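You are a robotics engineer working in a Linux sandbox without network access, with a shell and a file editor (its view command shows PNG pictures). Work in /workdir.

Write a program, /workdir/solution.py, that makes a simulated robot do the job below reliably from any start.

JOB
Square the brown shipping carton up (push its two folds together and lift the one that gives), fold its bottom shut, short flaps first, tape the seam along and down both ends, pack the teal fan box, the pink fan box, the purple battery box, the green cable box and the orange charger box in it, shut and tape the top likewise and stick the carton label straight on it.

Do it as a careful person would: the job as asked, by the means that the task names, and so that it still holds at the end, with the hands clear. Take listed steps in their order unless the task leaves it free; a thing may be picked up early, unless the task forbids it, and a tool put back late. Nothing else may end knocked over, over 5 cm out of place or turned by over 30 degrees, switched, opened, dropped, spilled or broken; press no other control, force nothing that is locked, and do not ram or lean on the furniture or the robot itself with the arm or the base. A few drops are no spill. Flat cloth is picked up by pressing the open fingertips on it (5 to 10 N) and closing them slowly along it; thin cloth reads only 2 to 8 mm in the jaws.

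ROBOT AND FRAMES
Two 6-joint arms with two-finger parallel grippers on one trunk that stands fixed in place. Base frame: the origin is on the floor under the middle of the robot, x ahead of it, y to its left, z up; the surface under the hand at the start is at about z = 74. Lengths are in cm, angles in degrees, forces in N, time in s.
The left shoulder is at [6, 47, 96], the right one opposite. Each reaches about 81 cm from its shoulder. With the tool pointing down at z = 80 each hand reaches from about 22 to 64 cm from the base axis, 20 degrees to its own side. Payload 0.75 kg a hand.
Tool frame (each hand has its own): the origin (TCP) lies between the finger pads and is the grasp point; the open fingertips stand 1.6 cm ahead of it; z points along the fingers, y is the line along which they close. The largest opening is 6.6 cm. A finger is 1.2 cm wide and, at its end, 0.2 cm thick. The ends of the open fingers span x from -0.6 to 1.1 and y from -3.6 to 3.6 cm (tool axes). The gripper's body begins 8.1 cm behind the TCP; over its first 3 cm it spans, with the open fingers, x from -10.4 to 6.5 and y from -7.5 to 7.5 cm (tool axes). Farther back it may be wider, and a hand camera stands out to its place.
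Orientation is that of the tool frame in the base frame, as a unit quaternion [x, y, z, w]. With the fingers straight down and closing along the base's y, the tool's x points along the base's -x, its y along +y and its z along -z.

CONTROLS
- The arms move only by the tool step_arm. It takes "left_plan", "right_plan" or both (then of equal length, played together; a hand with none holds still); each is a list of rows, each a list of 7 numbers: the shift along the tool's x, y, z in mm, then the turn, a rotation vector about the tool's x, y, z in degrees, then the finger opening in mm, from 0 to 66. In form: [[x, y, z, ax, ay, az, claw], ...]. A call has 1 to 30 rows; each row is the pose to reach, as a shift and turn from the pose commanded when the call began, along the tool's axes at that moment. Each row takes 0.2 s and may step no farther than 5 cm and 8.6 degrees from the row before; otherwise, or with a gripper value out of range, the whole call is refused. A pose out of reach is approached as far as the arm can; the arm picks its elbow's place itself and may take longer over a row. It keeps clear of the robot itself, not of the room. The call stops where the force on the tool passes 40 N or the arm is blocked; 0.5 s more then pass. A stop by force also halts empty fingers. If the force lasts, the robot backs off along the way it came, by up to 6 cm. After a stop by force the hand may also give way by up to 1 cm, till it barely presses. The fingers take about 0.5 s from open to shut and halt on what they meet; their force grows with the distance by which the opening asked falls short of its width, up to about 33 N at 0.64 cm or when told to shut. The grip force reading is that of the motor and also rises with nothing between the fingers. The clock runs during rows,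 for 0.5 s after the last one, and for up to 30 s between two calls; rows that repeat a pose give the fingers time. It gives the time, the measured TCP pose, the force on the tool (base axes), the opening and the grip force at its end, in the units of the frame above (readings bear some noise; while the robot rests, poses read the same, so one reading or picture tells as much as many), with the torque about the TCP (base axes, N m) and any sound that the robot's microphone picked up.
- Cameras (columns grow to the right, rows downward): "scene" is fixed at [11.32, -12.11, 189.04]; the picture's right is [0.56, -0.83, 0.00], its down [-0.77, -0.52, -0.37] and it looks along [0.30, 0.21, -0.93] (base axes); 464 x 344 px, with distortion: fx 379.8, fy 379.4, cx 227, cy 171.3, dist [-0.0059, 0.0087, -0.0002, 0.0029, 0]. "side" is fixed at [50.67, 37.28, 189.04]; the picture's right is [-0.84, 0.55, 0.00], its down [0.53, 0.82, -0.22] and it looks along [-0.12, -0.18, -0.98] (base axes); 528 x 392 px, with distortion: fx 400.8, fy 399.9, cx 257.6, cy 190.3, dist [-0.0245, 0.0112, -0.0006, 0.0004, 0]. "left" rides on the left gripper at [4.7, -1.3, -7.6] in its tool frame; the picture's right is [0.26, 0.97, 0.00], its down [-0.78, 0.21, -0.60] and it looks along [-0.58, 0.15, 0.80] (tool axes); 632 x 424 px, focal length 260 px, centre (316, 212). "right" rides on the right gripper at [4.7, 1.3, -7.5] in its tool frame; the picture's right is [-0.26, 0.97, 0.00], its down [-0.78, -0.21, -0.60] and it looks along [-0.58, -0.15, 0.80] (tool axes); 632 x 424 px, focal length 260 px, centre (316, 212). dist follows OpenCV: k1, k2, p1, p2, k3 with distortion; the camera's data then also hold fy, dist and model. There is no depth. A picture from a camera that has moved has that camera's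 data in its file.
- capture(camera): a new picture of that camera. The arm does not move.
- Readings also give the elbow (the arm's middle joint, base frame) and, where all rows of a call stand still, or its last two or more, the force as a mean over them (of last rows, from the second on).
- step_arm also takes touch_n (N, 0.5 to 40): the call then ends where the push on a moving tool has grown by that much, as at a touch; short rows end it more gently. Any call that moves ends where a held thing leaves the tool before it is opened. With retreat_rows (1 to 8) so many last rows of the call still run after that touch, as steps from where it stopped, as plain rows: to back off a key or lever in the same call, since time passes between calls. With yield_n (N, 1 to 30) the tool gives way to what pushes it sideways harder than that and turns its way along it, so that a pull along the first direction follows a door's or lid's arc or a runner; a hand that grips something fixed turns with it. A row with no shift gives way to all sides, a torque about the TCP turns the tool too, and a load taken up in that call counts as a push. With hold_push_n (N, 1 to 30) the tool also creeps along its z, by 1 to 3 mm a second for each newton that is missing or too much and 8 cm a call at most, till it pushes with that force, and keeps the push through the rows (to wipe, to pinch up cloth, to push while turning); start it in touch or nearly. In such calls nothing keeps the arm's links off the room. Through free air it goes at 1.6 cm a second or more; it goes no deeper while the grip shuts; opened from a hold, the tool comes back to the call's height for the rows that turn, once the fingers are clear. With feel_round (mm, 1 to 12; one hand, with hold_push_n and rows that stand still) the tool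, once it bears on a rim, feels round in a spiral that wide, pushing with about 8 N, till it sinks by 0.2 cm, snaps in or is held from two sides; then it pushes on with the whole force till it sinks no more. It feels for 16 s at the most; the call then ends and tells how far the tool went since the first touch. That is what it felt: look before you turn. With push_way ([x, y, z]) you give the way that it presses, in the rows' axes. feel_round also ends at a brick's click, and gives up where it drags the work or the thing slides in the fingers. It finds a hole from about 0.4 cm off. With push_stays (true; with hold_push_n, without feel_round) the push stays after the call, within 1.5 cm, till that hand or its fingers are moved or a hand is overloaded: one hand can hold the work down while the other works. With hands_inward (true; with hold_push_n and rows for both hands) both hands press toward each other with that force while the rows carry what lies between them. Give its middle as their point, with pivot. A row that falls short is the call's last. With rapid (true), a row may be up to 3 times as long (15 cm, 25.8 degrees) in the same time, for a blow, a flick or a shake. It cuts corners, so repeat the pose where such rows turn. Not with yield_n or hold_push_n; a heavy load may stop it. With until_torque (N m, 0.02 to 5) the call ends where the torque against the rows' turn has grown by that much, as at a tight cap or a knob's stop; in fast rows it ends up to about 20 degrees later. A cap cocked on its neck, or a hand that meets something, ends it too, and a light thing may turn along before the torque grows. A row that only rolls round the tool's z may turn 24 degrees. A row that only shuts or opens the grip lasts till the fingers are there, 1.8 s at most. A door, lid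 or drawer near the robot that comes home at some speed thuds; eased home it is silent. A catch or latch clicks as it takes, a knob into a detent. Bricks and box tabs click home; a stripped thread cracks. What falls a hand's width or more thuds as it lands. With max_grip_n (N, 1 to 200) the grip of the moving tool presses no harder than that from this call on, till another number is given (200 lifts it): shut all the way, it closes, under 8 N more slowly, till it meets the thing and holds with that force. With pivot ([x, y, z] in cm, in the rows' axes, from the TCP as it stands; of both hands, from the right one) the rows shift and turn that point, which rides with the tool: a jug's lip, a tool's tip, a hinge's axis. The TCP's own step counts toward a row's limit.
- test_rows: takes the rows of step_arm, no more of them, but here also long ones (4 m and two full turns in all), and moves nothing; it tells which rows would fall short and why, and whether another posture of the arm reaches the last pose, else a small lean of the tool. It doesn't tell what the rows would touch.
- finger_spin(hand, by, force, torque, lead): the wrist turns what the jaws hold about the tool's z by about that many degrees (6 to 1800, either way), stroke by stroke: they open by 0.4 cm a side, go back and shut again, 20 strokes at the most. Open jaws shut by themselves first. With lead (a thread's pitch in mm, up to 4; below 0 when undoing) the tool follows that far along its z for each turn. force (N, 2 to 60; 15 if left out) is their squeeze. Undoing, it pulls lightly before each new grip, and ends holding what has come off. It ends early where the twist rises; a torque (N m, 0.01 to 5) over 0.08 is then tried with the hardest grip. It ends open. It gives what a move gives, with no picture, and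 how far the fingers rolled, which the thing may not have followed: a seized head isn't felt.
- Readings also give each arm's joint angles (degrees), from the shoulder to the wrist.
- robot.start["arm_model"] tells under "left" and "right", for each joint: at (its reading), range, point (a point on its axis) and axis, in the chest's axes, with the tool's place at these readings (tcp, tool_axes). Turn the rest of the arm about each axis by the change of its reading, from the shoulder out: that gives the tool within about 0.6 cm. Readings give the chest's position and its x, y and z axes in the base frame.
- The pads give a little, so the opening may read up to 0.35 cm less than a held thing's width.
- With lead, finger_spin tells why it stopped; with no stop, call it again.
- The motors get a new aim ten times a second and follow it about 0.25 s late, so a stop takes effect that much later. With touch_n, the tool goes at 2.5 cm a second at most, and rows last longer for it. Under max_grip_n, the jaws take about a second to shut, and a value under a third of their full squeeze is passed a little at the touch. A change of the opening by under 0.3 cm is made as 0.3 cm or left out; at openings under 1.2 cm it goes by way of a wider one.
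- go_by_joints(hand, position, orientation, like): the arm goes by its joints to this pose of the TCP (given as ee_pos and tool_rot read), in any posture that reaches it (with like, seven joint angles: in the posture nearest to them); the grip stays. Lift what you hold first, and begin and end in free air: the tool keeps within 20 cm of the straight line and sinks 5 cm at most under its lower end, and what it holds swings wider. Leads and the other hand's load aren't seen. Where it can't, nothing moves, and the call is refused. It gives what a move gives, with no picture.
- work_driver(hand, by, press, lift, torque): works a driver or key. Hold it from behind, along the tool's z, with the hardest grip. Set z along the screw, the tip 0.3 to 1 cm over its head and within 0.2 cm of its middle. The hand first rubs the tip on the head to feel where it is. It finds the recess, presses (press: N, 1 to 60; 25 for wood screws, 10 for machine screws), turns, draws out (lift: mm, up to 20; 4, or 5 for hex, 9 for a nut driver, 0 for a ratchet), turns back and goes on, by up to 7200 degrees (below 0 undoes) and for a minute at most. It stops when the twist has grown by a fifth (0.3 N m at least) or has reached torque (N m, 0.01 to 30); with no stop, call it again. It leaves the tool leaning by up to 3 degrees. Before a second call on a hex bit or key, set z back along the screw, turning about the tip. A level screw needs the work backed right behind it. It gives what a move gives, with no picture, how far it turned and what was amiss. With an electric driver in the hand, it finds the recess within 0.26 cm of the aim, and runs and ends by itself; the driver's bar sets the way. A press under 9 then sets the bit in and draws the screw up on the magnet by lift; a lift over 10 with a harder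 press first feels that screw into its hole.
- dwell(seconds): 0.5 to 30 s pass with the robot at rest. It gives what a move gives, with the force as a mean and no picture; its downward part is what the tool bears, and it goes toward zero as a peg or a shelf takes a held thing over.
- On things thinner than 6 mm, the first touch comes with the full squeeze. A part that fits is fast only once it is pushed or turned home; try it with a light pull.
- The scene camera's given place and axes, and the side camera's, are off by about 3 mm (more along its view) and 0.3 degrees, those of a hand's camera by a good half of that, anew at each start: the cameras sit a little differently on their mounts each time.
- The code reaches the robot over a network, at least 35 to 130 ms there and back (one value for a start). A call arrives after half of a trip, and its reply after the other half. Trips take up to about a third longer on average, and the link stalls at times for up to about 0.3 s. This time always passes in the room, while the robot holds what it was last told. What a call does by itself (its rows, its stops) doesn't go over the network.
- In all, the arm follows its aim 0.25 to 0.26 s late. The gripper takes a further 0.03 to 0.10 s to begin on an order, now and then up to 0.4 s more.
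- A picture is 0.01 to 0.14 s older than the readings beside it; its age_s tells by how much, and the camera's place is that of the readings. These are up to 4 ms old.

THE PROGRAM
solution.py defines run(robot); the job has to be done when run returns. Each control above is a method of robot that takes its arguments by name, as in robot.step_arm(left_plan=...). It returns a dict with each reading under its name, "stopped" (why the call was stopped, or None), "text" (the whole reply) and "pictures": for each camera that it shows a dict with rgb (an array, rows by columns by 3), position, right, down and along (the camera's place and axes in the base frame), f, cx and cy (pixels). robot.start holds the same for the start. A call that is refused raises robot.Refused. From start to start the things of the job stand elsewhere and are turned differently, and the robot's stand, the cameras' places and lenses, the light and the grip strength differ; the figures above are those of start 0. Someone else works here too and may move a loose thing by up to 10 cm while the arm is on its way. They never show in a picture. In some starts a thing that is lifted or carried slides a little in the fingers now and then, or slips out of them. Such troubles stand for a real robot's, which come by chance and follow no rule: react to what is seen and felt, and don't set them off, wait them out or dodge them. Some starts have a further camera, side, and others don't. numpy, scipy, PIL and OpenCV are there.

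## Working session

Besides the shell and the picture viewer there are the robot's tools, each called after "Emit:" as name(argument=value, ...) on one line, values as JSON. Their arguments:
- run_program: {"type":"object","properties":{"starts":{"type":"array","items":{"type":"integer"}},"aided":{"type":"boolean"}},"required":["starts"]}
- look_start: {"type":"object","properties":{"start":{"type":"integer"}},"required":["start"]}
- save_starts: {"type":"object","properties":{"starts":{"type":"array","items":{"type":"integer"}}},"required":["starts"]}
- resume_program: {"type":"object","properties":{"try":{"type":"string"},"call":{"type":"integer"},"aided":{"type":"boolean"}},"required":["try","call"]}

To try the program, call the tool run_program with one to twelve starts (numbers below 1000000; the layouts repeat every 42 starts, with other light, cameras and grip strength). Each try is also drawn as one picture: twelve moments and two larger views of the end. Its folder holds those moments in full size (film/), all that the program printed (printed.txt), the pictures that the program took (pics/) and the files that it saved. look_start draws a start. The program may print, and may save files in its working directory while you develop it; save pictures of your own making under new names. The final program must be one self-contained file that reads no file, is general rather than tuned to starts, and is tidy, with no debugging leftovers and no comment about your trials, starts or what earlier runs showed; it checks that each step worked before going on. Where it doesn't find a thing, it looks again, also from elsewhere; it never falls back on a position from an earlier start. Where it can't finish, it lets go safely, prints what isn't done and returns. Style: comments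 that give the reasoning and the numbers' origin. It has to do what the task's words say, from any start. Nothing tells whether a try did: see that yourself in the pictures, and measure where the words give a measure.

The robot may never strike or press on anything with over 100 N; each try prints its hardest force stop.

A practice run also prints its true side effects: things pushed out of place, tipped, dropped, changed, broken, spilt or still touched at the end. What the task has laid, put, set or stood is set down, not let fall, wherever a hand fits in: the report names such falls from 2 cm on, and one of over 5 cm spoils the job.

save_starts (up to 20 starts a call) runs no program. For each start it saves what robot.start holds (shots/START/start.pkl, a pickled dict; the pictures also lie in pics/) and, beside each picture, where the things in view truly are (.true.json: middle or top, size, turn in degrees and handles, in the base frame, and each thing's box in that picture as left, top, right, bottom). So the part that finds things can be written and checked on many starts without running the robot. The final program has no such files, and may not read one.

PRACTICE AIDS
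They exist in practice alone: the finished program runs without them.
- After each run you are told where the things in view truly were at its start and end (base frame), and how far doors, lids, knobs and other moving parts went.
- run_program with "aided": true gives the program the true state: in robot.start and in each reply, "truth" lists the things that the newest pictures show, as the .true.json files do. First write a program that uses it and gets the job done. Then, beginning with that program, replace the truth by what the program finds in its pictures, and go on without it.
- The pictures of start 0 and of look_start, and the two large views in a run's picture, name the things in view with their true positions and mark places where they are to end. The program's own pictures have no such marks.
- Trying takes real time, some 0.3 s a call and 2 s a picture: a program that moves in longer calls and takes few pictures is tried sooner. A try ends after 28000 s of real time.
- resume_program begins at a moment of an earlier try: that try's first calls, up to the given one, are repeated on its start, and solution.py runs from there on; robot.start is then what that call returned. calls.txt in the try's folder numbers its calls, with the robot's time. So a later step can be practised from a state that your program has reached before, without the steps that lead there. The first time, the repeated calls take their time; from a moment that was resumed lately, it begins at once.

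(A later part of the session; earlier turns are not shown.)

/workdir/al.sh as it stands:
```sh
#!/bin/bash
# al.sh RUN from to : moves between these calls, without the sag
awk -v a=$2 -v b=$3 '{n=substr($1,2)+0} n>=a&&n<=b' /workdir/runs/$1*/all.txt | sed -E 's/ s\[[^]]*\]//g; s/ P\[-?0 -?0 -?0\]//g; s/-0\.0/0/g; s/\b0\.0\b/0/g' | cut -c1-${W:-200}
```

```bash
cd /workdir; cat src/7_tape.py; ls runs/159_start38 | head -30
```

```text
# ---------------------------------------------------------------------------------------------
# Taping
# ---------------------------------------------------------------------------------------------

# In the gun's frame: where the handle is gripped, the roller's middle, and the centre of its 4.5 N.
HANDLE, ROLLER, GUN_CENTRE = vec(-8.5, -1.8, 2.9), vec(14.1, -5.0, 3.4), vec(2.5, 0.2, 2.9)
ROLLER_RADIUS, NOSE, TAPE = 1.1, 23.5, 4.8
IN_LINE = np.column_stack([Z, Y, -X])  # the gun's axes in the tool's, with the handle along the fingers
GUN_LOAD = 4.5, IN_LINE @ (GUN_CENTRE - HANDLE)


class Taper(Folder):

    def on_handle(self, raised=0.0, claw=0.0):
        """The hand on the gun's handle, which is raised about the nose; at 50 degrees they are in line.

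        The nose is drawn back by as much as its upper edge swings out, for the feeder may stand close ahead.
        """
        frame = self.gun.axes @ rot(X, self.lean)
        return Way(self.gun(*HANDLE) + frame @ (NOSE * vec(1 - cos(raised), 0, sin(raised)) - TAPE * sin(raised) * X),
                   frame @ pointing(0, np.interp(raised, (10, 50), (90, 50))), claw, at=TCP)

    def hanging(self, height):
        return Way(self.gun(*HANDLE + (*self.plumb, NOSE + height)), self.gun.axes @ DOWN, 0, at=TCP)

    def dragging(self, raised):
        """On the way from in line to hanging, at the height at which the nose still bears on the table."""
        way = self.on_handle(50).toward(self.hanging(0), (raised - 50) / 40)
        return way.shifted(Z * (TABLE + 0.2 + NOSE * sin(raised) + HANDLE[2] * cos(raised) - way.point[2]))

    def choose_lift(self, top):
        """Leans the hand away from the carton, and has the gun come to hang where it meets nothing on the way.

        Should it slip out there, it topples toward the robot; from 48 cm out it stays off the base plate.
        """
        blocks = Block(self.carton, (2 * WIDE, 2 * LONG, top)), feeder_block(self.label), *BASE

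        def cost(plumb):
            self.plumb = plumb
            if self.right.solve(self.hanging(8), spare=3) is None:
                return np.inf
            ways = [self.dragging(raised) for raised in range(58, 91, 8)]
            body = np.vstack([way.tcp + (np.vstack(GUN_PARTS[1:]) - HANDLE) @ (way.axes @ IN_LINE).T for way in ways])
            return 20 * max(2 - min(b.gap(body).min() for b in blocks), 0) + np.hypot(ways[-1].point[0] - 48, 2 * plumb[1])

        for self.lean in range(0, 21, 4):
            way = self.on_handle()
            if clearance(way.tcp, way.axes, blocks[:1]) > 0.7:
                break
        self.plumb = min(itertools.product(range(-8, 21, 2), range(-10, 5)), key=cost)

    def take_gun(self, top):
        """Takes the gun so that it points along the fingers; held crosswise it would twist out of them.

        With its nose left on the table, it turns between the pads as the handle is raised. The pads
        hold so little twist that the nose must stay down until the gun hangs nearly plumb.
        """
        right, home = self.right, self.gun

        def hover(gun):
            self.gun = gun
            self.choose_lift(top)
            return self.on_handle(claw=5.6).backed(11)

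        for _ in range(3):
            self.approach(right, GUN, self.gun, hover, self.seek_gun)
            self.move({right: self.on_handle(claw=5.6)}, step=1.5)
            self.arms.grip(0, right)
            if self.holds_gun():
                self.taping = top
                raising = [self.on_handle(a) for a in range(4, 53, 4)]
                lifting = [*map(self.dragging, (58, 66, 74, 82)), self.hanging(4)]
                if self.gun.distance(home) < 3:  # or else someone has moved it
                    self.gun = home
                self.move({right: raising}, step=2, turn=5)
                right.load = GUN_LOAD
                self.move({right: lifting}, step=1.5, turn=4)
                return
            self.arms.grip(5.6, right)
            self.move({right: hover(self.gun)})
        raise Trouble("the tape gun's handle cannot be gripped")

    def put_gun(self):
        right = self.right
        self.move({right: self.hanging(5)}, swing=True)
        self.move({right: [self.dragging(60).shifted(6 * Z), self.on_handle(50).shifted(Z)]}, step=1.5, turn=4, touching=True)
        right.load = None
        self.move({right: [self.on_handle(a) for a in range(50, 13, -4)]}, step=2, turn=5, touching=True)
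        if right.opening > 2.55:  # held by the handle's sides, it has come down on edge and is laid over onto its plate
            self.move({right: replace(self.on_handle(9), axes=self.gun.axes @ rot(X, -55) @ DOWN)}, turn=4, touching=True)
        else:
            self.move({right: self.on_handle(6)}, step=2, touching=True)
            self.arms.touch(right, self.on_handle().shifted(-0.6 * Z), 10, step=0.25)
        self.arms.grip(5.6, right)
        self.move({right: right.way.backed(12)})

    def find_tumbled_gun(self, top):
        """Its red parts' pose, first guessed from the points in space that nearly all views show red."""
        views = [*self.sweep(self.right), *self.eyes.room()]
        grid = np.vstack([table_grid(height)[:, :66] for height in range(2, 24, 2)])
        votes = sum(view.sample(view.votes(GUN.paint), grid) for view in views)
        red = grid[votes > max(votes.max() - 1.5, 1.5)]
        if len(red) < 10:
            raise Trouble("the tape gun is nowhere to be seen")
        for view in views:
            view.overlook("brown", *placed(self.carton, standing((2 * WIDE + 2, 2 * LONG + 2, top + 1))))
        along = np.linalg.svd(red - red.mean(0), full_matrices=False)[2][0]
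        guesses = ((*red.mean(0) - 2 * way, heading(way), -60 * way[2], roll)
                   for way in (along, -along) for roll in range(0, 360, 90))
        fits = (fit(views, GUN_PAINT, tumbled_gun, guess, (3, 3, 3, 20, 20, 30)) for guess in guesses)
        return max(fits, key=lambda numbers: cover(views, GUN_PAINT, tumbled_gun(*numbers)))

    def fetch_gun(self, top):
        """Takes it from above however it lies; with the hand turned to suit the side that is up, it then hangs as usual."""
        right, numbers = self.right, self.find_tumbled_gun(top)
        middle, (yaw, pitch, roll) = tumbled_gun(*numbers)[0].mean(0), numbers[3:]
        level, flip = rot(Z, yaw), 180 * (cos(roll - 45) < 0)
        blocks = Block(self.carton, (2 * WIDE, 2 * LONG, top)), feeder_block(self.label)
        out = (middle + level @ X * 3 - right.shoulder)[:2]
        plumb = right.shoulder[:2] + out * min(57 / np.linalg.norm(out), 1)  # as far as the arm reaches that high

        def station(along, skew, lean, dip):
            return Way(middle + level @ rot(Y, pitch) @ X * along, level @ rot(X, lean) @ pointing(flip + skew, dip), 5.6, at=TCP)

        def lifting(way, skew):
            """The pads hold the gun up to 22 degrees off plumb, so the hand leans as much while the nose lifts off."""
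            hanging = Way(vec(*plumb, TABLE + NOSE + 10), level @ rot(Y, -22) @ pointing(flip + skew, 90), way.claw, at=TCP)
            return [right.reaching(way.toward(hanging, share)) for share in (0.25, 0.5, 0.75, 1)]

        def cost(grip):
            way = station(*grip)
            angles = [right.solve(station, spare=2) for station in (way, way.backed(3), way.backed(6), *lifting(way, grip[1]))]
            if any(q is None for q in angles) or np.abs(np.diff(angles, axis=0)).max() > 60:
                return np.inf
            tips = way.tcp + np.array([finger(-1), finger(1)]) @ way.axes.T
            room = min(clearance(way.tcp, way.axes, blocks), *(b.gap(tips).min() for b in blocks))
            own = min(clearance(way.tcp, way.axes, BASE), *(b.gap(tips).min() - 1.5 for b in BASE))
            return (20 * max(1 - room, 0) + 200 * max(1 - own, 0) + 100 * (grip[0] > 0)
                    + np.abs(grip - vec(0, 0, wrap(roll, 90) / 2, 90)) @ (2, 1, 0.5, 0.5))

        choice = min(itertools.product((-0.5, 3, 5), (-20, 0, 20, 180), range(-30, 31, 15), (65, 90, 115)), key=cost)
        print('tumbled', np.round([*middle, yaw, pitch, roll], 1), choice)
        grip = station(*choice)
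        self.move({right: lifting(grip, choice[1])[-1]}, swing=True)
        self.move({right: [*lifting(grip.backed(6), choice[1])[-2::-1], grip.backed(6)]})
        self.arms.touch(right, grip, 10, step=1)
        self.arms.grip(0, right)
        if not self.holds_gun():
            raise Trouble("the fingers missed the tape gun")
        if choice[0] > 0:  # held so near the roll, the handle cannot swing in under the palm; it is only dragged clear
            clear = right.reaching(grip.shifted(unit(self.gun(8, 0, grip.point[2] - TABLE) - grip.point) * 10))
            self.move({right: clear}, step=1.5, touching=True)
            self.arms.touch(right, clear.shifted(Z * (TABLE + 2.5 - clear.point[2])), 8, step=0.5)
            return
        right.load = GUN_LOAD
        self.move({right: lifting(replace(grip, claw=0), choice[1])}, step=1.5, touching=True)
        self.move({right: self.hanging(8)}, swing=True)
        self.put_gun()

    def holds_gun(self):
        """The handle is 2.2 by 2.9 cm, and reads up to a cm more in jaws that are not square to it."""
        return self.right.way.claw == 0 and 1.8 < self.right.opening < 4.1

    def gun_is_back(self):
        self.lift(self.right)
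        self.move({self.right: self.right.reaching(looking(self.gun(-3, 0, 3), DOWN, 36))}, step=4, swing=True)
        place = GUN.refine([self.eyes.hand(self.right)], self.gun)
        print('back', place and (self.gun.local(place()), place.yaw - self.gun.yaw))
        return place and place.distance(self.gun) < 2.5 and abs(wrap(place.yaw - self.gun.yaw)) < 10

    def return_gun(self):
        """Lays it back where it was taken from, also if it has slipped out on the way."""
        right = self.right
        for _ in range(6):
            try:
                if right.load and self.holds_gun():  # up and off the carton first
                    roller = right.here(self.rolling(0, 0, 0).at).point
                    if roller[1] > self.carton.y - LONG - 8:
                        self.move({right: replace(right.way.shifted(vec(0, -2, 4)), push=0 * Z)})
                    self.move({right: self.rolling(-23, max(roller[2] - TABLE, 12), 70)})
                    self.put_gun()
                elif self.taping:
                    self.arms.grip(5.6, right)
                right.load = None
                if not self.taping or self.gun_is_back():
                    self.taping = None
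                    return
                self.fetch_gun(self.taping)
            except Trouble as trouble:
                print(f"While putting the tape gun back, {trouble}.")
                self.arms.push_again()
        raise Trouble("the tape gun cannot be put back")

    def rolling(self, y, height, dip, along=0.0, down=0.0):
        """The gun's roller over the seam, its handle toward the right and raised by `dip`.

        Pressed down, the arm carries it sideways by a millimetre for each newton.
        """
        twist = rot(Y, self.twist)
        return Way(self.carton(-0.1 * down, y, height), self.carton.axes @ pointing(90, dip, 90) @ twist.T, 0,
                   self.carton.axes @ vec(0, along, -down), twist @ IN_LINE @ (ROLLER - HANDLE))

    def aim_gun(self, top, start, taped):
        """Hovers over the seam and finds how far the gun is twisted between the pads.

        The tape only takes within 1.3 cm of the seam, which is 3 degrees of twist. The left hand looks
        along the seam, or at the first strip's end, and sees the tape at the gun's nose.
        """
        right, (across, ahead, _), self.twist = self.right, self.carton.axes.T, 0.0
        self.move({right: self.rolling(-20, max(top + 5, 18), 50)}, swing=True)
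        for _ in range(4):
            self.move({right: self.rolling(start - 1, top + ROLLER_RADIUS + 3, 45)})
            self.arms.settle(right)
            view, roller = self.eyes.hand(self.left), right.here(right.way.at).point
            nose, clear = view.band(view.tan, line(roller + ahead, 2 * Z), across, TAPE)
            if taped:
                seam, plain = view.band(view.tan, line(self.carton(0, LONG, top - 1), -2 * Z), across, TAPE)
            else:
                seam, plain = view.band(view.shade, line(self.carton(0, 5, top), 6 * ahead), across, 0.3)
            print('aim', np.round([nose, clear, seam, plain], 2), right.force)
            if clear < 0.15:
                raise Trouble("the tape gun sits askew in the hand")
            off = nose - (seam if plain > 0.1 and abs(seam) < 2 else 0)
            self.twist -= np.degrees(off / NOSE)
            if abs(off) < 0.7:
                return

    def lay_strip(self, top, start):
        """Rolls tape from `start` along the seam, over its right end and down the wall, and cuts it.

        The gun rocks in the jaws: on the top its roller trails by 2.5 cm, on the wall it hangs 2.7 cm low.
        """
        right, high, out = self.right, top + ROLLER_RADIUS, -LONG - ROLLER_RADIUS

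        def roll(*stations, **how):
            self.move({right: [self.rolling(*station) for station in stations]}, **how)
            return right.here(right.way.at).point[2] - right.way.point[2]

        roll((start, high + 2, 45))
        self.arms.heard.clear()
        roll((start, high + 0.5, 45), (start - 2, high - 0.8, 45, 0, 8), (start - 4, high - 0.8, 45, -2, 8), step=0.8)
        if "rip" not in " ".join(self.arms.heard):  # no tape comes off the roll
            roll((start - 4, high + 3, 45))
            return
        roll((-5, high - 0.8, 45, -3, 8), (out - 0.5, high - 0.8, 36, -1, 8), step=1)
        for past in (2.6, 3.6, 4.6):  # until the roller is not held up by the top any more
            roll((out - past, high + 0.4, 31, -2, 1), step=0.6)
            held = roll((out - past + 0.5, top - 0.7, 30, 0, 1), step=0.8, hold=1)
            print('corner', past, held, right.force)
            if held < 0.7:
                break
        roll((out + 0.4, top - 0.7, 30, 6, 2), (out + 0.4, top - 1.3, 30, 6, 3), step=0.8)
        low = max(top - 5.5, 7)  # where the nose still clears the table
        roll((out + 0.4, low, 30, 6, 3), step=1)
        roll((out - 0.6, low - 0.3, 48, 4, 3), (out - 2.2, low - 0.5, 65, 3, 2), step=1.5, turn=4)
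        roll((out - 4, low - 0.5, 65, 0, 1), (out - 9, low - 0.5, 65), step=1.5)
        print('strip', self.arms.heard)

    def see_tape(self, top):
        """Looks at the seam's right half and tells how far from its middle on it is taped without a gap."""
        view = self.find_carton(carton(top), self.right)[-1]
        way = np.arange(0, LONG + 6, 0.2)
        tan = view.sample(view.tan, np.array([[self.carton(x, -min(s, LONG), top - max(s - LONG, 0)) for s in way]
                                              for x in (-4, -1, 0, 1, 4)]))
        bare = (np.median(tan[1:4], axis=0) - tan[::4].min(0) < 0.1) & (np.abs(way - LONG) > 1)
        print('taped', way[bare].min(initial=way[-1]), np.round((np.median(tan[1:4], axis=0) - tan[::4].min(0))[::4] * 100).astype(int))
        return way[bare].min(initial=way[-1])

    def hold_down(self, top):
        """The left fingertips astride the seam's left end, so that the tape does not drag the carton."""
        astride = self.tip((OPEN / 2, LONG - 1.6, top), -90, 38, claw=OPEN)
        self.move({self.left: astride.shifted(4 * Z)}, swing=True)
        self.move({self.left: [astride, replace(astride, push=-12 * Z)]}, step=1.2)

    def release(self):
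        if self.left.way.push.any():
            free = self.left.way.shifted(3 * Z, push=0 * Z)
            self.move({self.left: [free, free.backed(6)]})

    def tape_right_end(self, top, second):
        """The left hand holds the flaps down, and does not let go of them while they are not taped."""
        start = 8 if second else 3
        for _ in range(5):
            taped = self.see_tape(top)
            if taped > LONG + 5:
                self.release()
                self.folded = False
                return
            if second or taped > 4:
                self.release()
                self.hold_down(top)
            elif not self.left.way.push.any():
                self.shut(top)
                self.find_carton(carton(top), self.right)
            try:
                self.take_gun(top)
                self.aim_gun(top, start, second)
                self.lay_strip(top, start)
            except Trouble as trouble:
                print(f"While taping, {trouble}.")
                self.arms.push_again()
            self.return_gun()
        raise Trouble("the tape does not take")
all.txt
calls.txt
ck1.pkl
ck2.pkl
ck3.pkl
ck4.pkl
ck5.pkl
ck6.pkl
fail339.png
fail691.png
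fail995.png
film
film.png
log.txt
pics
printed.txt
solution.py
views.pkl
```

```bash
cd /workdir; ./al.sh 159_start38 176 215 | cut -c1-260
```

```text
#179 hold_down:1778 L p[35.3 15.2 97.2] e[0 -0.2 -0.2] F[1 -0 2] o6.60
#180 hold_down:1779 L p[35.4 15.8 93.1] e[0.1 0.3 -0.3] P[0 0 -12] F[1 -0 15] o6.60
#181 approach:995 R p[37.1 -29.0 88.2] e[-0.1 0 0.3] F[0 0 3] o5.58
#184 take_gun:1573 R p[37.2 -28.7 77.1] e[-0.1 0.1 0.2] F[2 1 2] o5.58
#185 take_gun:1574 R p[37.1 -28.8 77.0] e[-0.1 0.1 0.1] F[1 0 3] o2.18
#186 take_gun:1581 R p[42.1 -28.0 94.2] e[-0.3 -0.1 -1.2] F[-1 -1 -4] o2.16
#187 take_gun:1583 R p[47.4 -26.8 105.1] e[0.3 0 0.7] F[-6 -3 -8] o2.18
#188 aim_gun:1716 R p[36.0 -26.8 113.8] e[0 0 0] F[-1 -1 0] o0.00
#189 push_again:357 L p[35.5 15.9 93.0] e[0.1 0.4 -0.4] P[0 0 -12] F[1 -0 14] o6.60
#190 return_gun:1689 R p[36.1 -26.8 113.7] e[0.1 0 -0.1] F[2 1 0] o5.64
#191 lift:894 R p[35.9 -27.0 113.6] e[-0.1 -0.2 -0.2] F[4 1 3] o5.64
#192 gun_is_back:1672 R p[42.3 -26.0 76.9] e[0 0.2 -0.1] F[0 0 2] o6.60
#194 sweep:906 R p[31.7 -38.1 73.9] e[0.7 -0.1 -0.1] F[2 1 1] o6.60
#196 sweep:906 R p[47.4 -34.1 73.7] e[-0.6 -0.1 -0.3] F[-3 -2 -2] o6.60
#198 sweep:906 R p[55.9 -12.0 74.2] e[-0.1 0 0.2] F[-6 -1 -2] o6.60
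#200 sweep:906 R p[55.9 -1.8 73.9] e[-0.1 0.2 -0.1] F[-7 -2 -3] o6.60
#202 sweep:906 R p[44.1 -16.0 73.8] e[0.1 0 -0.2] F[5 5 2] o6.60
#204 sweep:906 R p[27.0 -20.1 74.1] e[0 -0.1 0.1] F[2 4 2] o6.60
#208 fetch_gun:1650 R p[30.1 -19.1 107.6] e[0.5 -0.2 0.1] F[-4 -4 -2] o5.59
#209 fetch_gun:1651 R p[32.8 -18.4 86.1] e[-0.2 -0.1 0.3] F[0 -0 1] o5.59
#210 touch:346 R p[33.0 -18.2 79.7] e[0.1 0.1 -0.1] F[1 -0 4] o5.61
#211 push_again:357 L p[35.4 15.9 93.0] e[0.1 0.4 -0.4] P[0 0 -12] F[0 1 15] o6.60
#212 fetch_gun:1653 R p[33.0 -18.3 79.6] e[0 0 -0.2] F[0 1 1] o0.00
#213 push_again:357 L p[35.4 15.9 93.0] e[0.1 0.4 -0.4] P[0 0 -12] F[-0 1 14] o6.60
#214 return_gun:1689 R p[32.8 -18.3 79.5] e[-0.2 0 -0.4] F[-0 -1 2] o5.63
#215 lift:894 R p[32.8 -18.3 100.3] e[-0.2 0 -0.5] F[1 1 -3] o5.63
```

View /workdir/runs/159_start38/film.png

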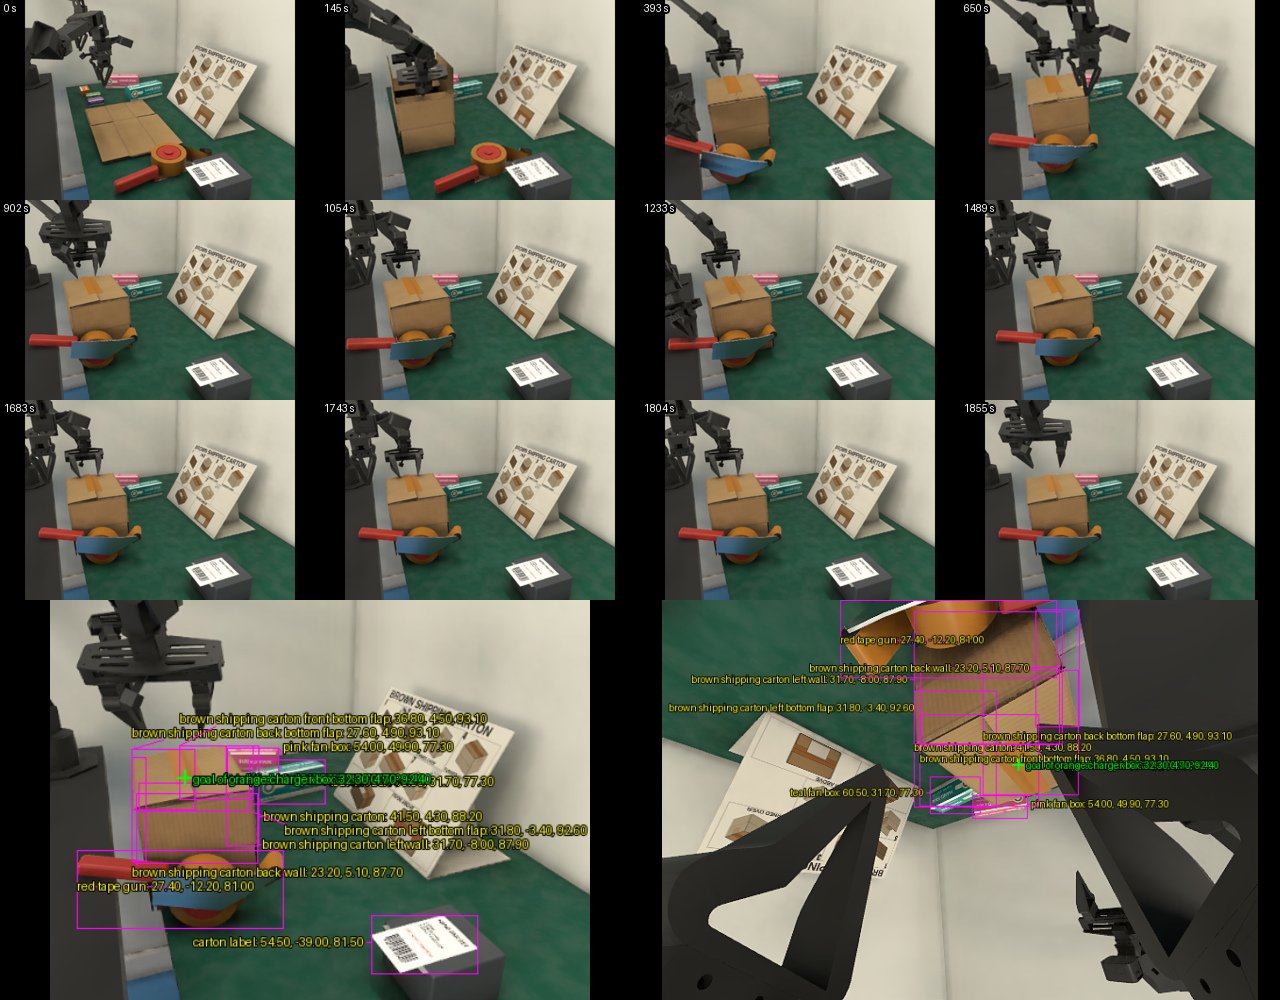

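```bash
cd /workdir; cat src/1_arms.py
```

```text
"""Squares, tapes, packs, shuts and labels the shipping carton.

Lengths are in cm, angles in degrees, forces in N, all in the base frame unless said otherwise.
"""
import itertools
from dataclasses import dataclass, field, replace
from functools import cached_property

import cv2
import numpy as np
from scipy.optimize import minimize
from scipy.spatial.transform import Rotation


class Trouble(Exception):
    """A step that cannot be finished."""


# ---------------------------------------------------------------------------------------------
# Geometry
# ---------------------------------------------------------------------------------------------

X, Y, Z = np.eye(3)
TABLE = 74.0


def vec(*values):
    return np.array(values, float)


def unit(v):
    return v / np.linalg.norm(v)


def turned(rotvec):
    """The rotation matrix of a rotation vector in degrees."""
    return cv2.Rodrigues(np.radians(np.asarray(rotvec, float)))[0]


def rot(axis, degrees):
    return turned(axis * degrees)


def rotvec(matrix):
    return Rotation.from_matrix(matrix).as_rotvec(degrees=True)


def sin(degrees):
    return np.sin(np.radians(degrees))


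def cos(degrees):
    return np.cos(np.radians(degrees))


def wrap(degrees, period=360):
    return (degrees + period / 2) % period - period / 2


def heading(v):
    return np.degrees(np.arctan2(v[1], v[0]))


@dataclass(frozen=True)
class Place:
    """A level frame on the table. Called with (x, y, height) it gives that point in the base frame."""
    x: float
    y: float
    yaw: float = 0.0

    @property
    def axes(self):
        return rot(Z, self.yaw)

    def __call__(self, x=0.0, y=0.0, z=0.0):
        return vec(self.x, self.y, TABLE) + self.axes @ vec(x, y, z)

    def local(self, points):
        return (points - self()) @ self.axes

    def moved(self, x=0.0, y=0.0, yaw=0.0):
        return Place(*self(x, y)[:2], self.yaw + yaw)

    def toward(self, other, share):
        return Place(*(a + (b - a) * share for a, b in zip(vars(self).values(), vars(other).values())))

    def distance(self, other):
        return np.hypot(self.x - other.x, self.y - other.y)


# ---------------------------------------------------------------------------------------------
# The arms
# ---------------------------------------------------------------------------------------------

# Links and joint ranges as robot.start["arm_model"] gives them. Its third joint never moves.
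UPPER_ARM, UPPER_ARM_LEAN, FOREARM, HAND = 30.594, 11.31, 30.0, 20.0
JOINT_RANGE = np.array([[-175, 175], [-104, 70], [2, 178], [-175, 175], [-105, 126], [-175, 175]])
LEVEL = np.column_stack([-Z, Y, X])  # the tool pointing ahead, its small camera underneath

# The joints are springs with friction: N m per radian, from how far they give under a known push,
# and the degrees by which each stays behind its aim.
STIFFNESS = vec(77, 265, 260, 44, 96, 10)
FRICTION_LAG = vec(0.17, 0.55, 0.27, 0.12, 0.2, 0.22)

TCP = vec(0, 0, 0)
TIP = vec(0, 0, 1.7)  # the fingertips, in the tool's axes
OPEN = 6.6


def pointing(azimuth, dip, roll=0):
    """Tool axes: pointing to that azimuth and so far below level. At roll 0 the fingers close level."""
    return rot(Z, azimuth) @ rot(Y, dip) @ LEVEL @ rot(Z, roll)


DOWN = pointing(0, 90)


@dataclass(frozen=True)
class Way:
    """A station on a hand's path: the point `at` of the tool stands at `point` and pushes with `push`."""
    point: np.ndarray
    axes: np.ndarray
    claw: float = None
    push: np.ndarray = field(default_factory=lambda: np.zeros(3))
    at: np.ndarray = field(default_factory=TIP.copy)
    cocked: bool = False  # the wrist bent upward; it starts bent downward

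    @property
    def tcp(self):
        return self.point - self.axes @ self.at

    def shifted(self, by, **changes):
        return replace(self, point=self.point + by, **changes)

    def backed(self, by, **changes):
        return self.shifted(-by * self.axes[:, 2], **changes)

    def toward(self, other, share):
        """On the straight way to the other station, turning about that one's tool point."""
        start = self.tcp + self.axes @ other.at
        return replace(other, point=start + (other.point - start) * share,
                       axes=self.axes @ turned(rotvec(self.axes.T @ other.axes) * share),
                       push=self.push + (other.push - self.push) * share)


class Arm:
    """One arm. Its poses are true ones: the readings with the joints' offsets put right."""

    def __init__(self, name):
        self.name = name
        self.side = 1 if name == "left" else -1  # the sign of y on this arm's side
        self.shoulder = vec(6, 47 * self.side, 96)
        self.offset = np.zeros(6)  # true minus read joint angles
        self.mount = np.zeros(6)   # shift and turn of the camera on the hand
        self.sag = np.zeros(6)     # where the joints come to rest in free air, less their aim
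        self.sense = np.zeros(6)   # the way each joint last turned
        self.adrift = False        # whether its commanded pose is only roughly known
        self.load = None           # weight and centre (tool axes) of a heavy thing in the hand

    def read(self, reply):
        self.angles = np.delete(reply[self.name + "_joint angles"], 2)
        self.reading = (vec(*reply[self.name + "_ee_pos"]),
                        Rotation.from_quat(reply[self.name + "_tool_rot"]).as_matrix())
        self.opening = reply[self.name + "_opening"]
        self.force = vec(*reply[self.name + "_ft_force"])

    def restart(self, claw):
        """Goes on from where the arm stands, as the robot does after a stop."""
        self.sent = self.reading
        self.command = self.angles.astype(float)
        self.aim = self.wanted = self.angles + self.offset
        self.sense = np.zeros(6)
        self.way = replace(self.here(), claw=claw)

    def here(self, at=TIP):
        tcp, axes = self.forward(self.angles + self.offset)
        return Way(tcp + axes @ at, axes, at=at, cocked=self.angles[4] + self.offset[4] < 0)

    def chain(self, q):
        """Each joint's axis and a point on it, and the tool's axes."""
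        m = -self.side
        base = rot(Z, m * q[0])
        elbow = self.shoulder + base @ rot(Y, q[1] + UPPER_ARM_LEAN) @ Z * UPPER_ARM
        fore = base @ rot(Y, q[1] + q[2] - 90)
        wrist = elbow + fore @ X * FOREARM
        rolled = fore @ rot(X, m * q[3])
        tool = rolled @ rot(Y, q[4]) @ rot(X, m * q[5]) @ LEVEL
        axes = np.array([m * Z, base @ Y, base @ Y, m * fore @ X, rolled @ Y, m * tool @ Z])
        return axes, np.array([self.shoulder, self.shoulder, elbow, wrist, wrist, wrist]), tool

    def forward(self, q):
        _, points, tool = self.chain(q)
        return points[-1] + tool @ Z * HAND, tool

    def solve(self, way, spare=1.0, joints=6):
        """The station's joint angles; None if one of the first `joints` has under 4 degrees times `spare` left."""
        m = -self.side
        wrist = way.tcp - way.axes @ Z * HAND - self.shoulder
        out, span = np.hypot(*wrist[:2]), np.linalg.norm(wrist)
        if not 8 < span < UPPER_ARM + FOREARM - 0.2 * spare:
            return None
        rise = np.degrees(np.arctan2(wrist[2], out)
                          + np.arccos((UPPER_ARM ** 2 + span ** 2 - FOREARM ** 2) / (2 * UPPER_ARM * span)))
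        slope = np.degrees(np.arctan2(wrist[2] - UPPER_ARM * sin(rise), out - UPPER_ARM * cos(rise)))
        w = (rot(Z, heading(wrist)) @ rot(Y, -slope)).T @ way.axes @ LEVEL.T
        shoulder = 90 - rise - UPPER_ARM_LEAN
        q = vec(m * heading(wrist), shoulder, 90 - shoulder - slope, m * heading((-w[2, 0], w[1, 0])),
                np.degrees(np.arccos(np.clip(w[0, 0], -1, 1))), m * heading((w[0, 2], w[0, 1])))
        if way.cocked:
            q[3:] = wrap(q[3] + 180), -q[4], wrap(q[5] + 180)
        inside = (q > JOINT_RANGE[:, 0] + 4 * spare) & (q < JOINT_RANGE[:, 1] - 4 * spare)
        return q if inside[:joints].all() else None

    def joints(self, way):
        q = self.solve(way)
        if q is None:
            raise Trouble(f"the {self.name} hand does not reach {np.round(way.point)}")
        return q

    def reaching(self, way):
        """The station with the tool leaned away from the shoulder as far as the arm's length asks."""
        axis = unit(np.cross(way.point - self.shoulder, Z))
        leaned = (replace(way, axes=rot(axis, lean) @ way.axes) for lean in range(0, 45, 4))
        return next((station for station in leaned if self.solve(station, spare=4, joints=2) is not None), way)

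    def stiff_wristed(self, way):
        """The station with the wrist's joints left as they are, for when they cannot hold the tool's bearing."""
        q = self.solve(way, joints=3)
        return way if q is None else Way(*self.forward(np.r_[q[:3], self.aim[3:]]), way.claw, at=TCP, cocked=way.cocked)

    def give(self, q, way):
        """The degrees by which the joints must be aimed beyond q for the push and the load."""
        axes, points, tool = self.chain(q)
        tcp = points[-1] + tool @ Z * HAND

        def bend(force, at):
            return np.degrees((np.cross(tcp + tool @ at - points, force) * axes).sum(1) / 100 / STIFFNESS)

        # The robot takes an arm that stays 6.5 cm or 7.5 degrees behind its aim for blocked; friction adds to both.
        pushing = bend(way.push, way.at)
        pushing /= max(np.linalg.norm(self.forward(q + pushing)[0] - tcp) / 5.6, abs(pushing[0]) / 6.2, 1)
        return pushing + (bend(self.load[0] * Z, self.load[1]) if self.load else 0)

    def asked(self, way):
        """About the angles that are asked for at this station; by these the robot keeps clear of itself."""
        return self.joints(way) - self.offset - self.sag

    def command_for(self, q, way):
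        """The joint angles to ask for, so that the joints truly get to q."""
        wanted = q + self.give(q, way) - self.sag
        change = wanted - self.wanted
        self.sense = np.where(np.abs(change) > 0.02, np.sign(change), self.sense)
        self.aim, self.way, self.wanted = q, way, wanted
        return wanted + FRICTION_LAG * self.sense - self.offset


class Arms:
    """Moves both arms along stations, in rows that step_arm takes."""

    ROW_SHIFT, ROW_TURN, ROWS = 4.8, 8.3, 30  # a little under the limits of step_arm

    def __init__(self, robot):
        self.robot = robot
        self.left, self.right = self.both = Arm("left"), Arm("right")
        self.heard, self.calls = [], 0
        self.take(robot.start)
        for arm in self.both:
            arm.restart(min(arm.opening, OPEN))

    def take(self, reply):
        self.calls += 1
        # A row that falls short shifts all later ones, so it counts as a stop.
        self.stopped = reply["stopped"] or next((key for key in reply if "out of reach" in key), None)
        self.heard += [str(value) for key, value in reply.items() if "heard" in key]
        for arm in self.both:
            arm.read(reply)
            if reply["stopped"]:  # it sets the commanded poses of both hands to the measured ones
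                arm.sent, arm.command = arm.reading, arm.angles

    def go_by_joints(self, arm, pose, angles):
        self.take(self.robot.go_by_joints(
            hand=arm.name, position=pose[0].tolist(), orientation=Rotation.from_matrix(pose[1]).as_quat().tolist(),
            like=np.insert(angles, 2, 0).tolist()))
        arm.restart(arm.way.claw)
        if not self.stopped:
            arm.sent, arm.command = pose, angles

    def zero(self, *arms):
        """Rows count from a commanded pose that no reading shows; go_by_joints sets it outright."""
        for arm in arms:
            try:
                self.go_by_joints(arm, arm.reading, arm.angles)
                arm.adrift = False
            except self.robot.Refused:  # too near the robot itself; it is done before a later move
                arm.restart(arm.way.claw)
                arm.adrift = True

    def move(self, paths, step=3.0, turn=7.0, hold=0, swing=False, touching=False, **options):
        """Takes each arm of `paths` through its stations, at `step` cm and `turn` degrees a row.

        With `swing`, or where the straight way runs into a limit, the joints turn evenly instead. Unless
        a hand pushes or is `touching`, what it falls short at the end is made good in the moves that follow.
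        """
        paths = {arm: path if isinstance(path, list) else [path] for arm, path in paths.items()}
        commands = {arm: [] for arm in paths}
        self.zero(*(arm for arm in paths if arm.adrift and swing))
        for arm, path in paths.items():
            if path[0].cocked != arm.way.cocked:  # rows do not take the wrist through its straight position
                angles = arm.asked(path[0])
                self.go_by_joints(arm, arm.forward(angles), angles)
        goals = {arm: [arm.joints(way) for way in path] for arm, path in paths.items()}
        for leg in range(max(map(len, paths.values()))):
            ends, count = {}, 1
            for arm, path in paths.items():
                end, q = path[min(leg, len(path) - 1)], goals[arm][min(leg, len(path) - 1)]
                ends[arm] = replace(end, claw=arm.way.claw) if end.claw is None else end, q
                count = max(count, np.linalg.norm(end.point - arm.way.toward(end, 0).point) / step,
                            np.linalg.norm(rotvec(arm.way.axes.T @ end.axes)) / turn,
                            np.linalg.norm(end.push - arm.way.push) / 4, np.abs(q - arm.aim).max() / 14)
            shares = np.linspace(0, 1, int(np.ceil(count - 1e-6)) + 1)[1:]
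            for arm, (end, q_end) in ends.items():
                ways = [arm.way.toward(end, share) for share in shares]
                angles = [None if swing else arm.solve(way) for way in ways]
                if any(q is None for q in angles):
                    if not swing and np.abs(q_end - arm.aim).max() > 120:
                        raise Trouble(f"the {arm.name} hand would have to spin round to reach {np.round(end.point)}")
                    angles = arm.aim + np.outer(shares, q_end - arm.aim)
                commands[arm] += [(arm.command_for(q, way), way.claw) for q, way in zip(angles, ways)]
        self.play({arm: rows + rows[-1:] * hold for arm, rows in commands.items()}, **options)
        for arm in paths:
            if not (self.stopped or touching or arm.way.push.any()):
                arm.sag += 0.8 * np.clip(arm.angles + arm.offset - arm.aim, -1.5, 1.5)
        if self.stopped and "as much as was asked" not in self.stopped:
            why = self.stopped
            if "out of reach" in why:
                self.zero(*paths)
            raise Trouble(f"the arm was stopped: {why}")

    def touch(self, arm, way, force, step):
        """Goes toward the station until the hand meets something, and tells how far above it that is.

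        The joints' friction alone may stop it, so only a second stop at the same height counts.
        """
        height = np.inf
        for _ in range(5):
            self.move({arm: way}, step=step, touching=True, touch_n=force)
            before, height = height, (arm.here(way.at).point - way.point)[2]
            if not self.stopped or before - height < 0.15:
                break
        self.push_again()
        return height

    def push_again(self):
        """A stop of one hand takes the other's push off as well."""
        for arm in self.both:
            if arm.way.push.any():
                self.move({arm: arm.way})

    def play(self, commands, **options):
        """Sends rows of joint angles and openings, split where a row would be too long."""
        rows = {arm: [] for arm in commands}
        for row in zip(*commands.values()):
            for count in itertools.count(1):
                parts = {arm: [arm.forward(arm.command + (q - arm.command) * k / count)
                               for k in range(1, count + 1)] for arm, (q, _) in zip(commands, row)}
                if count > 30 or all(self.short([(rows[arm] or [arm.sent])[-1]] + poses)
                                     for arm, poses in parts.items()):
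                    break
            for arm, (q, claw) in zip(commands, row):
                rows[arm] += [(*pose, claw) for pose in parts[arm]]
                arm.command = q
        for first in range(0, len(rows[arm]), self.ROWS):
            plans = {}
            for arm in commands:
                origin, axes = arm.sent
                chunk = rows[arm][first:first + self.ROWS]
                plans[arm.name + "_plan"] = [
                    np.r_[(p - origin) @ axes * 10, rotvec(axes.T @ r), claw * 10].tolist() for p, r, claw in chunk]
                arm.sent = chunk[-1][:2]
            self.take(self.robot.step_arm(**plans, **options))
            if self.stopped:
                for arm in commands:
                    arm.restart(arm.way.claw)
                return

    def short(self, poses):
        return all(np.linalg.norm(b[0] - a[0]) < self.ROW_SHIFT
                   and np.linalg.norm(rotvec(a[1].T @ b[1])) < self.ROW_TURN for a, b in zip(poses, poses[1:]))

    def settle(self, *arms, within=0.25):
        """Repeats the last station until the hands truly stand there."""
        for _ in range(3):
            if all(np.linalg.norm(arm.here(arm.way.at).point - arm.way.point) < within for arm in arms):
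                return
            self.move({arm: arm.way for arm in arms})

    def wait(self, seconds):
        self.take(self.robot.dwell(seconds=seconds))

    def grip(self, claw, *arms, **options):
        """Opens or shuts the fingers; such a row lasts until they are there."""
        for arm in arms:
            arm.way = replace(arm.way, claw=claw)
        self.take(self.robot.step_arm(**{arm.name + "_plan": [[0] * 6 + [claw * 10]] for arm in arms}, **options))
```

```bash
cd /workdir; cat src/2_eyes.py | sed -n 1,400p | grep -n "def \|class " ; cat src/4_bench.py; grep -n "GUN" src/3_things.py
```

```text
7:def block(size, centre=(0, 0, 0)):
13:def disc(radius, centre):
17:def line(start, by):
21:def placed(place, *parts):
25:class View:
28:    def __init__(self, picture, white):
38:    def project(self, points):
49:    def sample(self, image, points):
57:    def hsv(self):
62:    def masks(self):
74:    def mask(self, *colours):
77:    def overlook(self, colour, part):
83:    def tan(self):
88:    def shade(self):
91:    def band(self, image, points, across, width):
99:    def votes(self, paint):
103:    def covered(self, paint, part):
122:def cover(views, paint, parts):
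126:def fit(views, paint, shape, guess, spread):
134:    def cost(scaled):
147:def evidence(views, paint, parts):
157:class Eyes:
160:    def __init__(self, robot, arms):
167:    def white_of(rgb):
174:    def picture(self, name):
177:    def room(self):
184:    def line_up(self, views, paint, parts):
187:            def shape(right, down):
193:    def hand(self, arm):
199:    def true_camera(arm, angles, view, offset, mount):
211:    def calibrate(self):
227:    def match(shots):
255:    def adjust(self, shots, speck, shot, slopes):
260:        def cameras(values):
265:        def misses(origin, axes, points):
270:        def per_speck(values):


# ---------------------------------------------------------------------------------------------
# The bench: what stands where
# ---------------------------------------------------------------------------------------------

def looking(target, axes, distance):
    """Has the target in the half of the hand camera's picture that the fingers leave free."""
    return Way(target, axes, OPEN, at=vec(4.7, 0, -7.6) + distance * vec(-sin(17), 0, cos(17)))


class Bench:
    """Finds the things and keeps their places."""

    def __init__(self, robot):
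        self.arms = Arms(robot)
        self.eyes = Eyes(robot, self.arms)
        self.left, self.right = self.both = self.arms.both
        self.move = self.arms.move
        self.carton = self.angle = self.spot = self.gun = self.label = None
        self.twist = 0.0
        self.boxes = {}
        self.seen = None, []
        self.taping = None  # while the tape gun is out of its place: the height of the seam
        self.folded = False  # whether the long flaps that are up have been down once

    def lookout(self, arm, back=0):
        """High and to the side of the carton, looking at it and hiding little from the fixed cameras."""
        return looking(vec(37, 4, 80), pointing(-70 * arm.side, 62), 47 + back)

    def withdraw(self, *arms):
        away = [arm for arm in arms if np.abs(arm.aim - arm.joints(self.lookout(arm))).max() > 0.1]
        if away:
            self.move({arm: self.lookout(arm) for arm in away}, step=4, turn=8, swing=True)

    def lift(self, arm):
        """Takes the hand straight up, until what it holds is over the carton's flaps."""
        way = replace(arm.way, push=0 * Z)
        heights = np.linspace(0, max(TABLE + OVER_FLAPS + 3 - (way.tcp + way.axes @ TIP)[2], 0), 5)
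        path = [arm.reaching(way.shifted(height * Z)) for height in heights[1:]]
        if any(arm.solve(station) is None for station in path):
            path = arm.stiff_wristed(path[-1])
        self.move({arm: path}, step=2.5)

    def views(self, *arms):
        """From the fixed cameras and these hands; the last ones again if no arm has moved since."""
        if self.seen[0] != (self.arms.calls, arms):
            self.seen = (self.arms.calls, arms), self.eyes.room() + [self.eyes.hand(arm) for arm in arms]
        return list(self.seen[1])

    def sweep(self, arm):
        """Views of this arm's side of the table, and along the carton's far side, for what the fixed cameras miss."""
        inward = pointing(-80 * arm.side, 70)
        for x, y, axes in ((31, 38, DOWN), (48, 34, DOWN), (56, 12, inward), (56, 2, inward), (44, 16, DOWN), (27, 20, DOWN)):
            self.move({arm: looking(vec(x, y * arm.side, TABLE), axes, 42)}, step=4, turn=8, swing=True)
            yield self.eyes.hand(arm)

    def seek(self, thing, arm, views, allowed=lambda points: True):
        """The thing's place, if need be after looking from elsewhere."""
        place = thing.search(views, allowed)
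        if place is None:
            views = list(self.sweep(arm))
            place = thing.search(views + self.eyes.room(), allowed)
            self.withdraw(arm)
        if place is None:
            raise Trouble(f"the {thing.name} is nowhere to be seen")
        return place

    def seek_box(self, colour, views):
        """The orange box is nearly the colour of the carton and of the leaflet's drawings; it is not sought near them."""
        def allowed(points):
            x, y, off = points[..., 0], points[..., 1], np.abs(self.carton.local(points)[..., :2])
            if colour == "orange":
                return (off > vec(*FLAT[:2]) / 2 + 0.7).any(-1) & (y > 8) & ((x < self.far) | (y > 28))
            return (off > (WIDE, LONG)).any(-1) & (y > -15)

        return self.seek(BOXES[colour], self.left, views, allowed)

    def seek_gun(self, views):
        return self.seek(GUN, self.right, views, lambda points: points[..., 1] < 5)

    def seek_label(self, views):
        return self.seek(LABEL, self.right, views, lambda points: points[..., 1] < -18)

    def survey(self):
        """Calibrates the arms, lines the fixed cameras up with them on the flat carton, and finds all things."""
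        self.arms.zero(*self.both)
        self.eyes.calibrate()
        self.withdraw(*self.both)
        views = self.views(*self.both)
        rough = self.seek(FLAT_CARTON, self.right, views)
        self.carton = FLAT_CARTON.refine(views[-2:], rough) or rough
        self.eyes.line_up(views, CARD, placed(self.carton, *FLAT_CARTON.parts))
        self.move({arm: looking(vec(41, 38 * arm.side, TABLE), DOWN, 45) for arm in self.both},
                  step=4, turn=8, swing=True)
        views += [self.eyes.hand(arm) for arm in self.both]
        self.measure_table(views)
        self.gun, self.label = self.seek_gun(views), self.seek_label(views)
        self.boxes = {colour: self.seek_box(colour, views) for colour in BOXES}
        self.withdraw(*self.both)

    def measure_table(self, views):
        """The table's near edge, the wall 5 cm beyond its left end, and the leaflet's foot behind the carton."""
        grid = table_grid(0)
        green = np.max([view.sample(view.mask("table"), grid) for view in views[-2:]], axis=0)
        self.near = grid[np.argmax(green.mean(1) > 0.1), 0, 0]
        self.wall = grid[0, green.mean(0) > 0.1, 1].max(initial=55) + 5
        steepest = min(views[:len(self.eyes.fixed)], key=lambda view: view.axes[2, 2])
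        paper = cv2.blur(steepest.sample(steepest.mask("white"), grid), (9, 3)) > 0.6
        paper &= (grid[..., 0] > 45) & (np.abs(grid[..., 1] - 5) < 20)
        self.far = grid[paper, 0].min(initial=76)

    def gap(self, points):
        """How far each point is from the loose things and the leaflet."""
        blocks = [*gun_blocks(self.gun), feeder_block(self.label),
                  *(Block(place, SIZES[colour]) for colour, place in self.boxes.items())]
        return np.min([self.far - points[..., 0], *(b.gap(points) for b in blocks)], axis=0)

    def roomiest(self, places, points, margin, cost):
        """The cost and the cheapest of these places, where the points keep their margin or come nearest to it."""
        turns = {yaw: points @ rot(Z, yaw).T for yaw in {place.yaw for place in places}}
        lack = np.maximum(margin - self.gap(np.array([turns[p.yaw] + (p.x, p.y, TABLE) for p in places])), 0).max(1)
        costs = 20 * lack + [cost(place) for place in places]
        return costs.min(), places[costs.argmin()]

    def find_carton(self, thing, *arms, spread=(3, 3, 10)):
        """Looks, also with these hands, where the carton was left, then as far around as someone may have moved it."""
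        self.withdraw(*arms)
        for attempt in range(3):
            views = self.views(*arms)
            place = thing.refine(views, self.carton, spread)
            if place is None or place.distance(self.carton) > 3:
                place = thing.refine(views, thing.refine(views, self.carton, (12, 12, 30)) or self.carton, spread)
            if place:
                self.carton = replace(place, yaw=self.carton.yaw + wrap(place.yaw - self.carton.yaw, 180))
                return views
            if arms:
                self.move({arm: self.lookout(arm, 3 + 3 * attempt) for arm in arms}, swing=True)
        raise Trouble("the carton does not look as it should by now")

    def approach(self, arm, thing, place, hover, seek):
        """Hovers over the thing until a look from there finds it right under the hand."""
        for attempt in range(5):
            self.move({arm: hover(place)}, step=4, swing=True)
            self.arms.settle(arm)
            found = thing.refine([self.eyes.hand(arm)], place)
            print('approach', thing.name, *(np.round(list(vars(p).values()), 2) for p in (place, found) if p))
            if found and found.distance(place) < 1.5:
                hover(found)
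                return found
            if found is None:
                self.withdraw(arm)
            place = found or seek(self.views(arm))
        raise Trouble(f"the {thing.name} is not found from near by")
68:GUN = Thing("tape gun", (("red",), ("table", "brown", "white")),
72:GUN_PAINT = ("red", "brown"), ("table",)
73:GUN_PARTS = (GUN.parts[1], np.r_[disc(5.6, (3.6, 0.85, 0.5)), disc(5.6, (3.6, 0.85, 5.3))],
80:    parts = [(part - GUN_PARTS[0].mean(0)) @ axes.T for part in GUN_PARTS]
```

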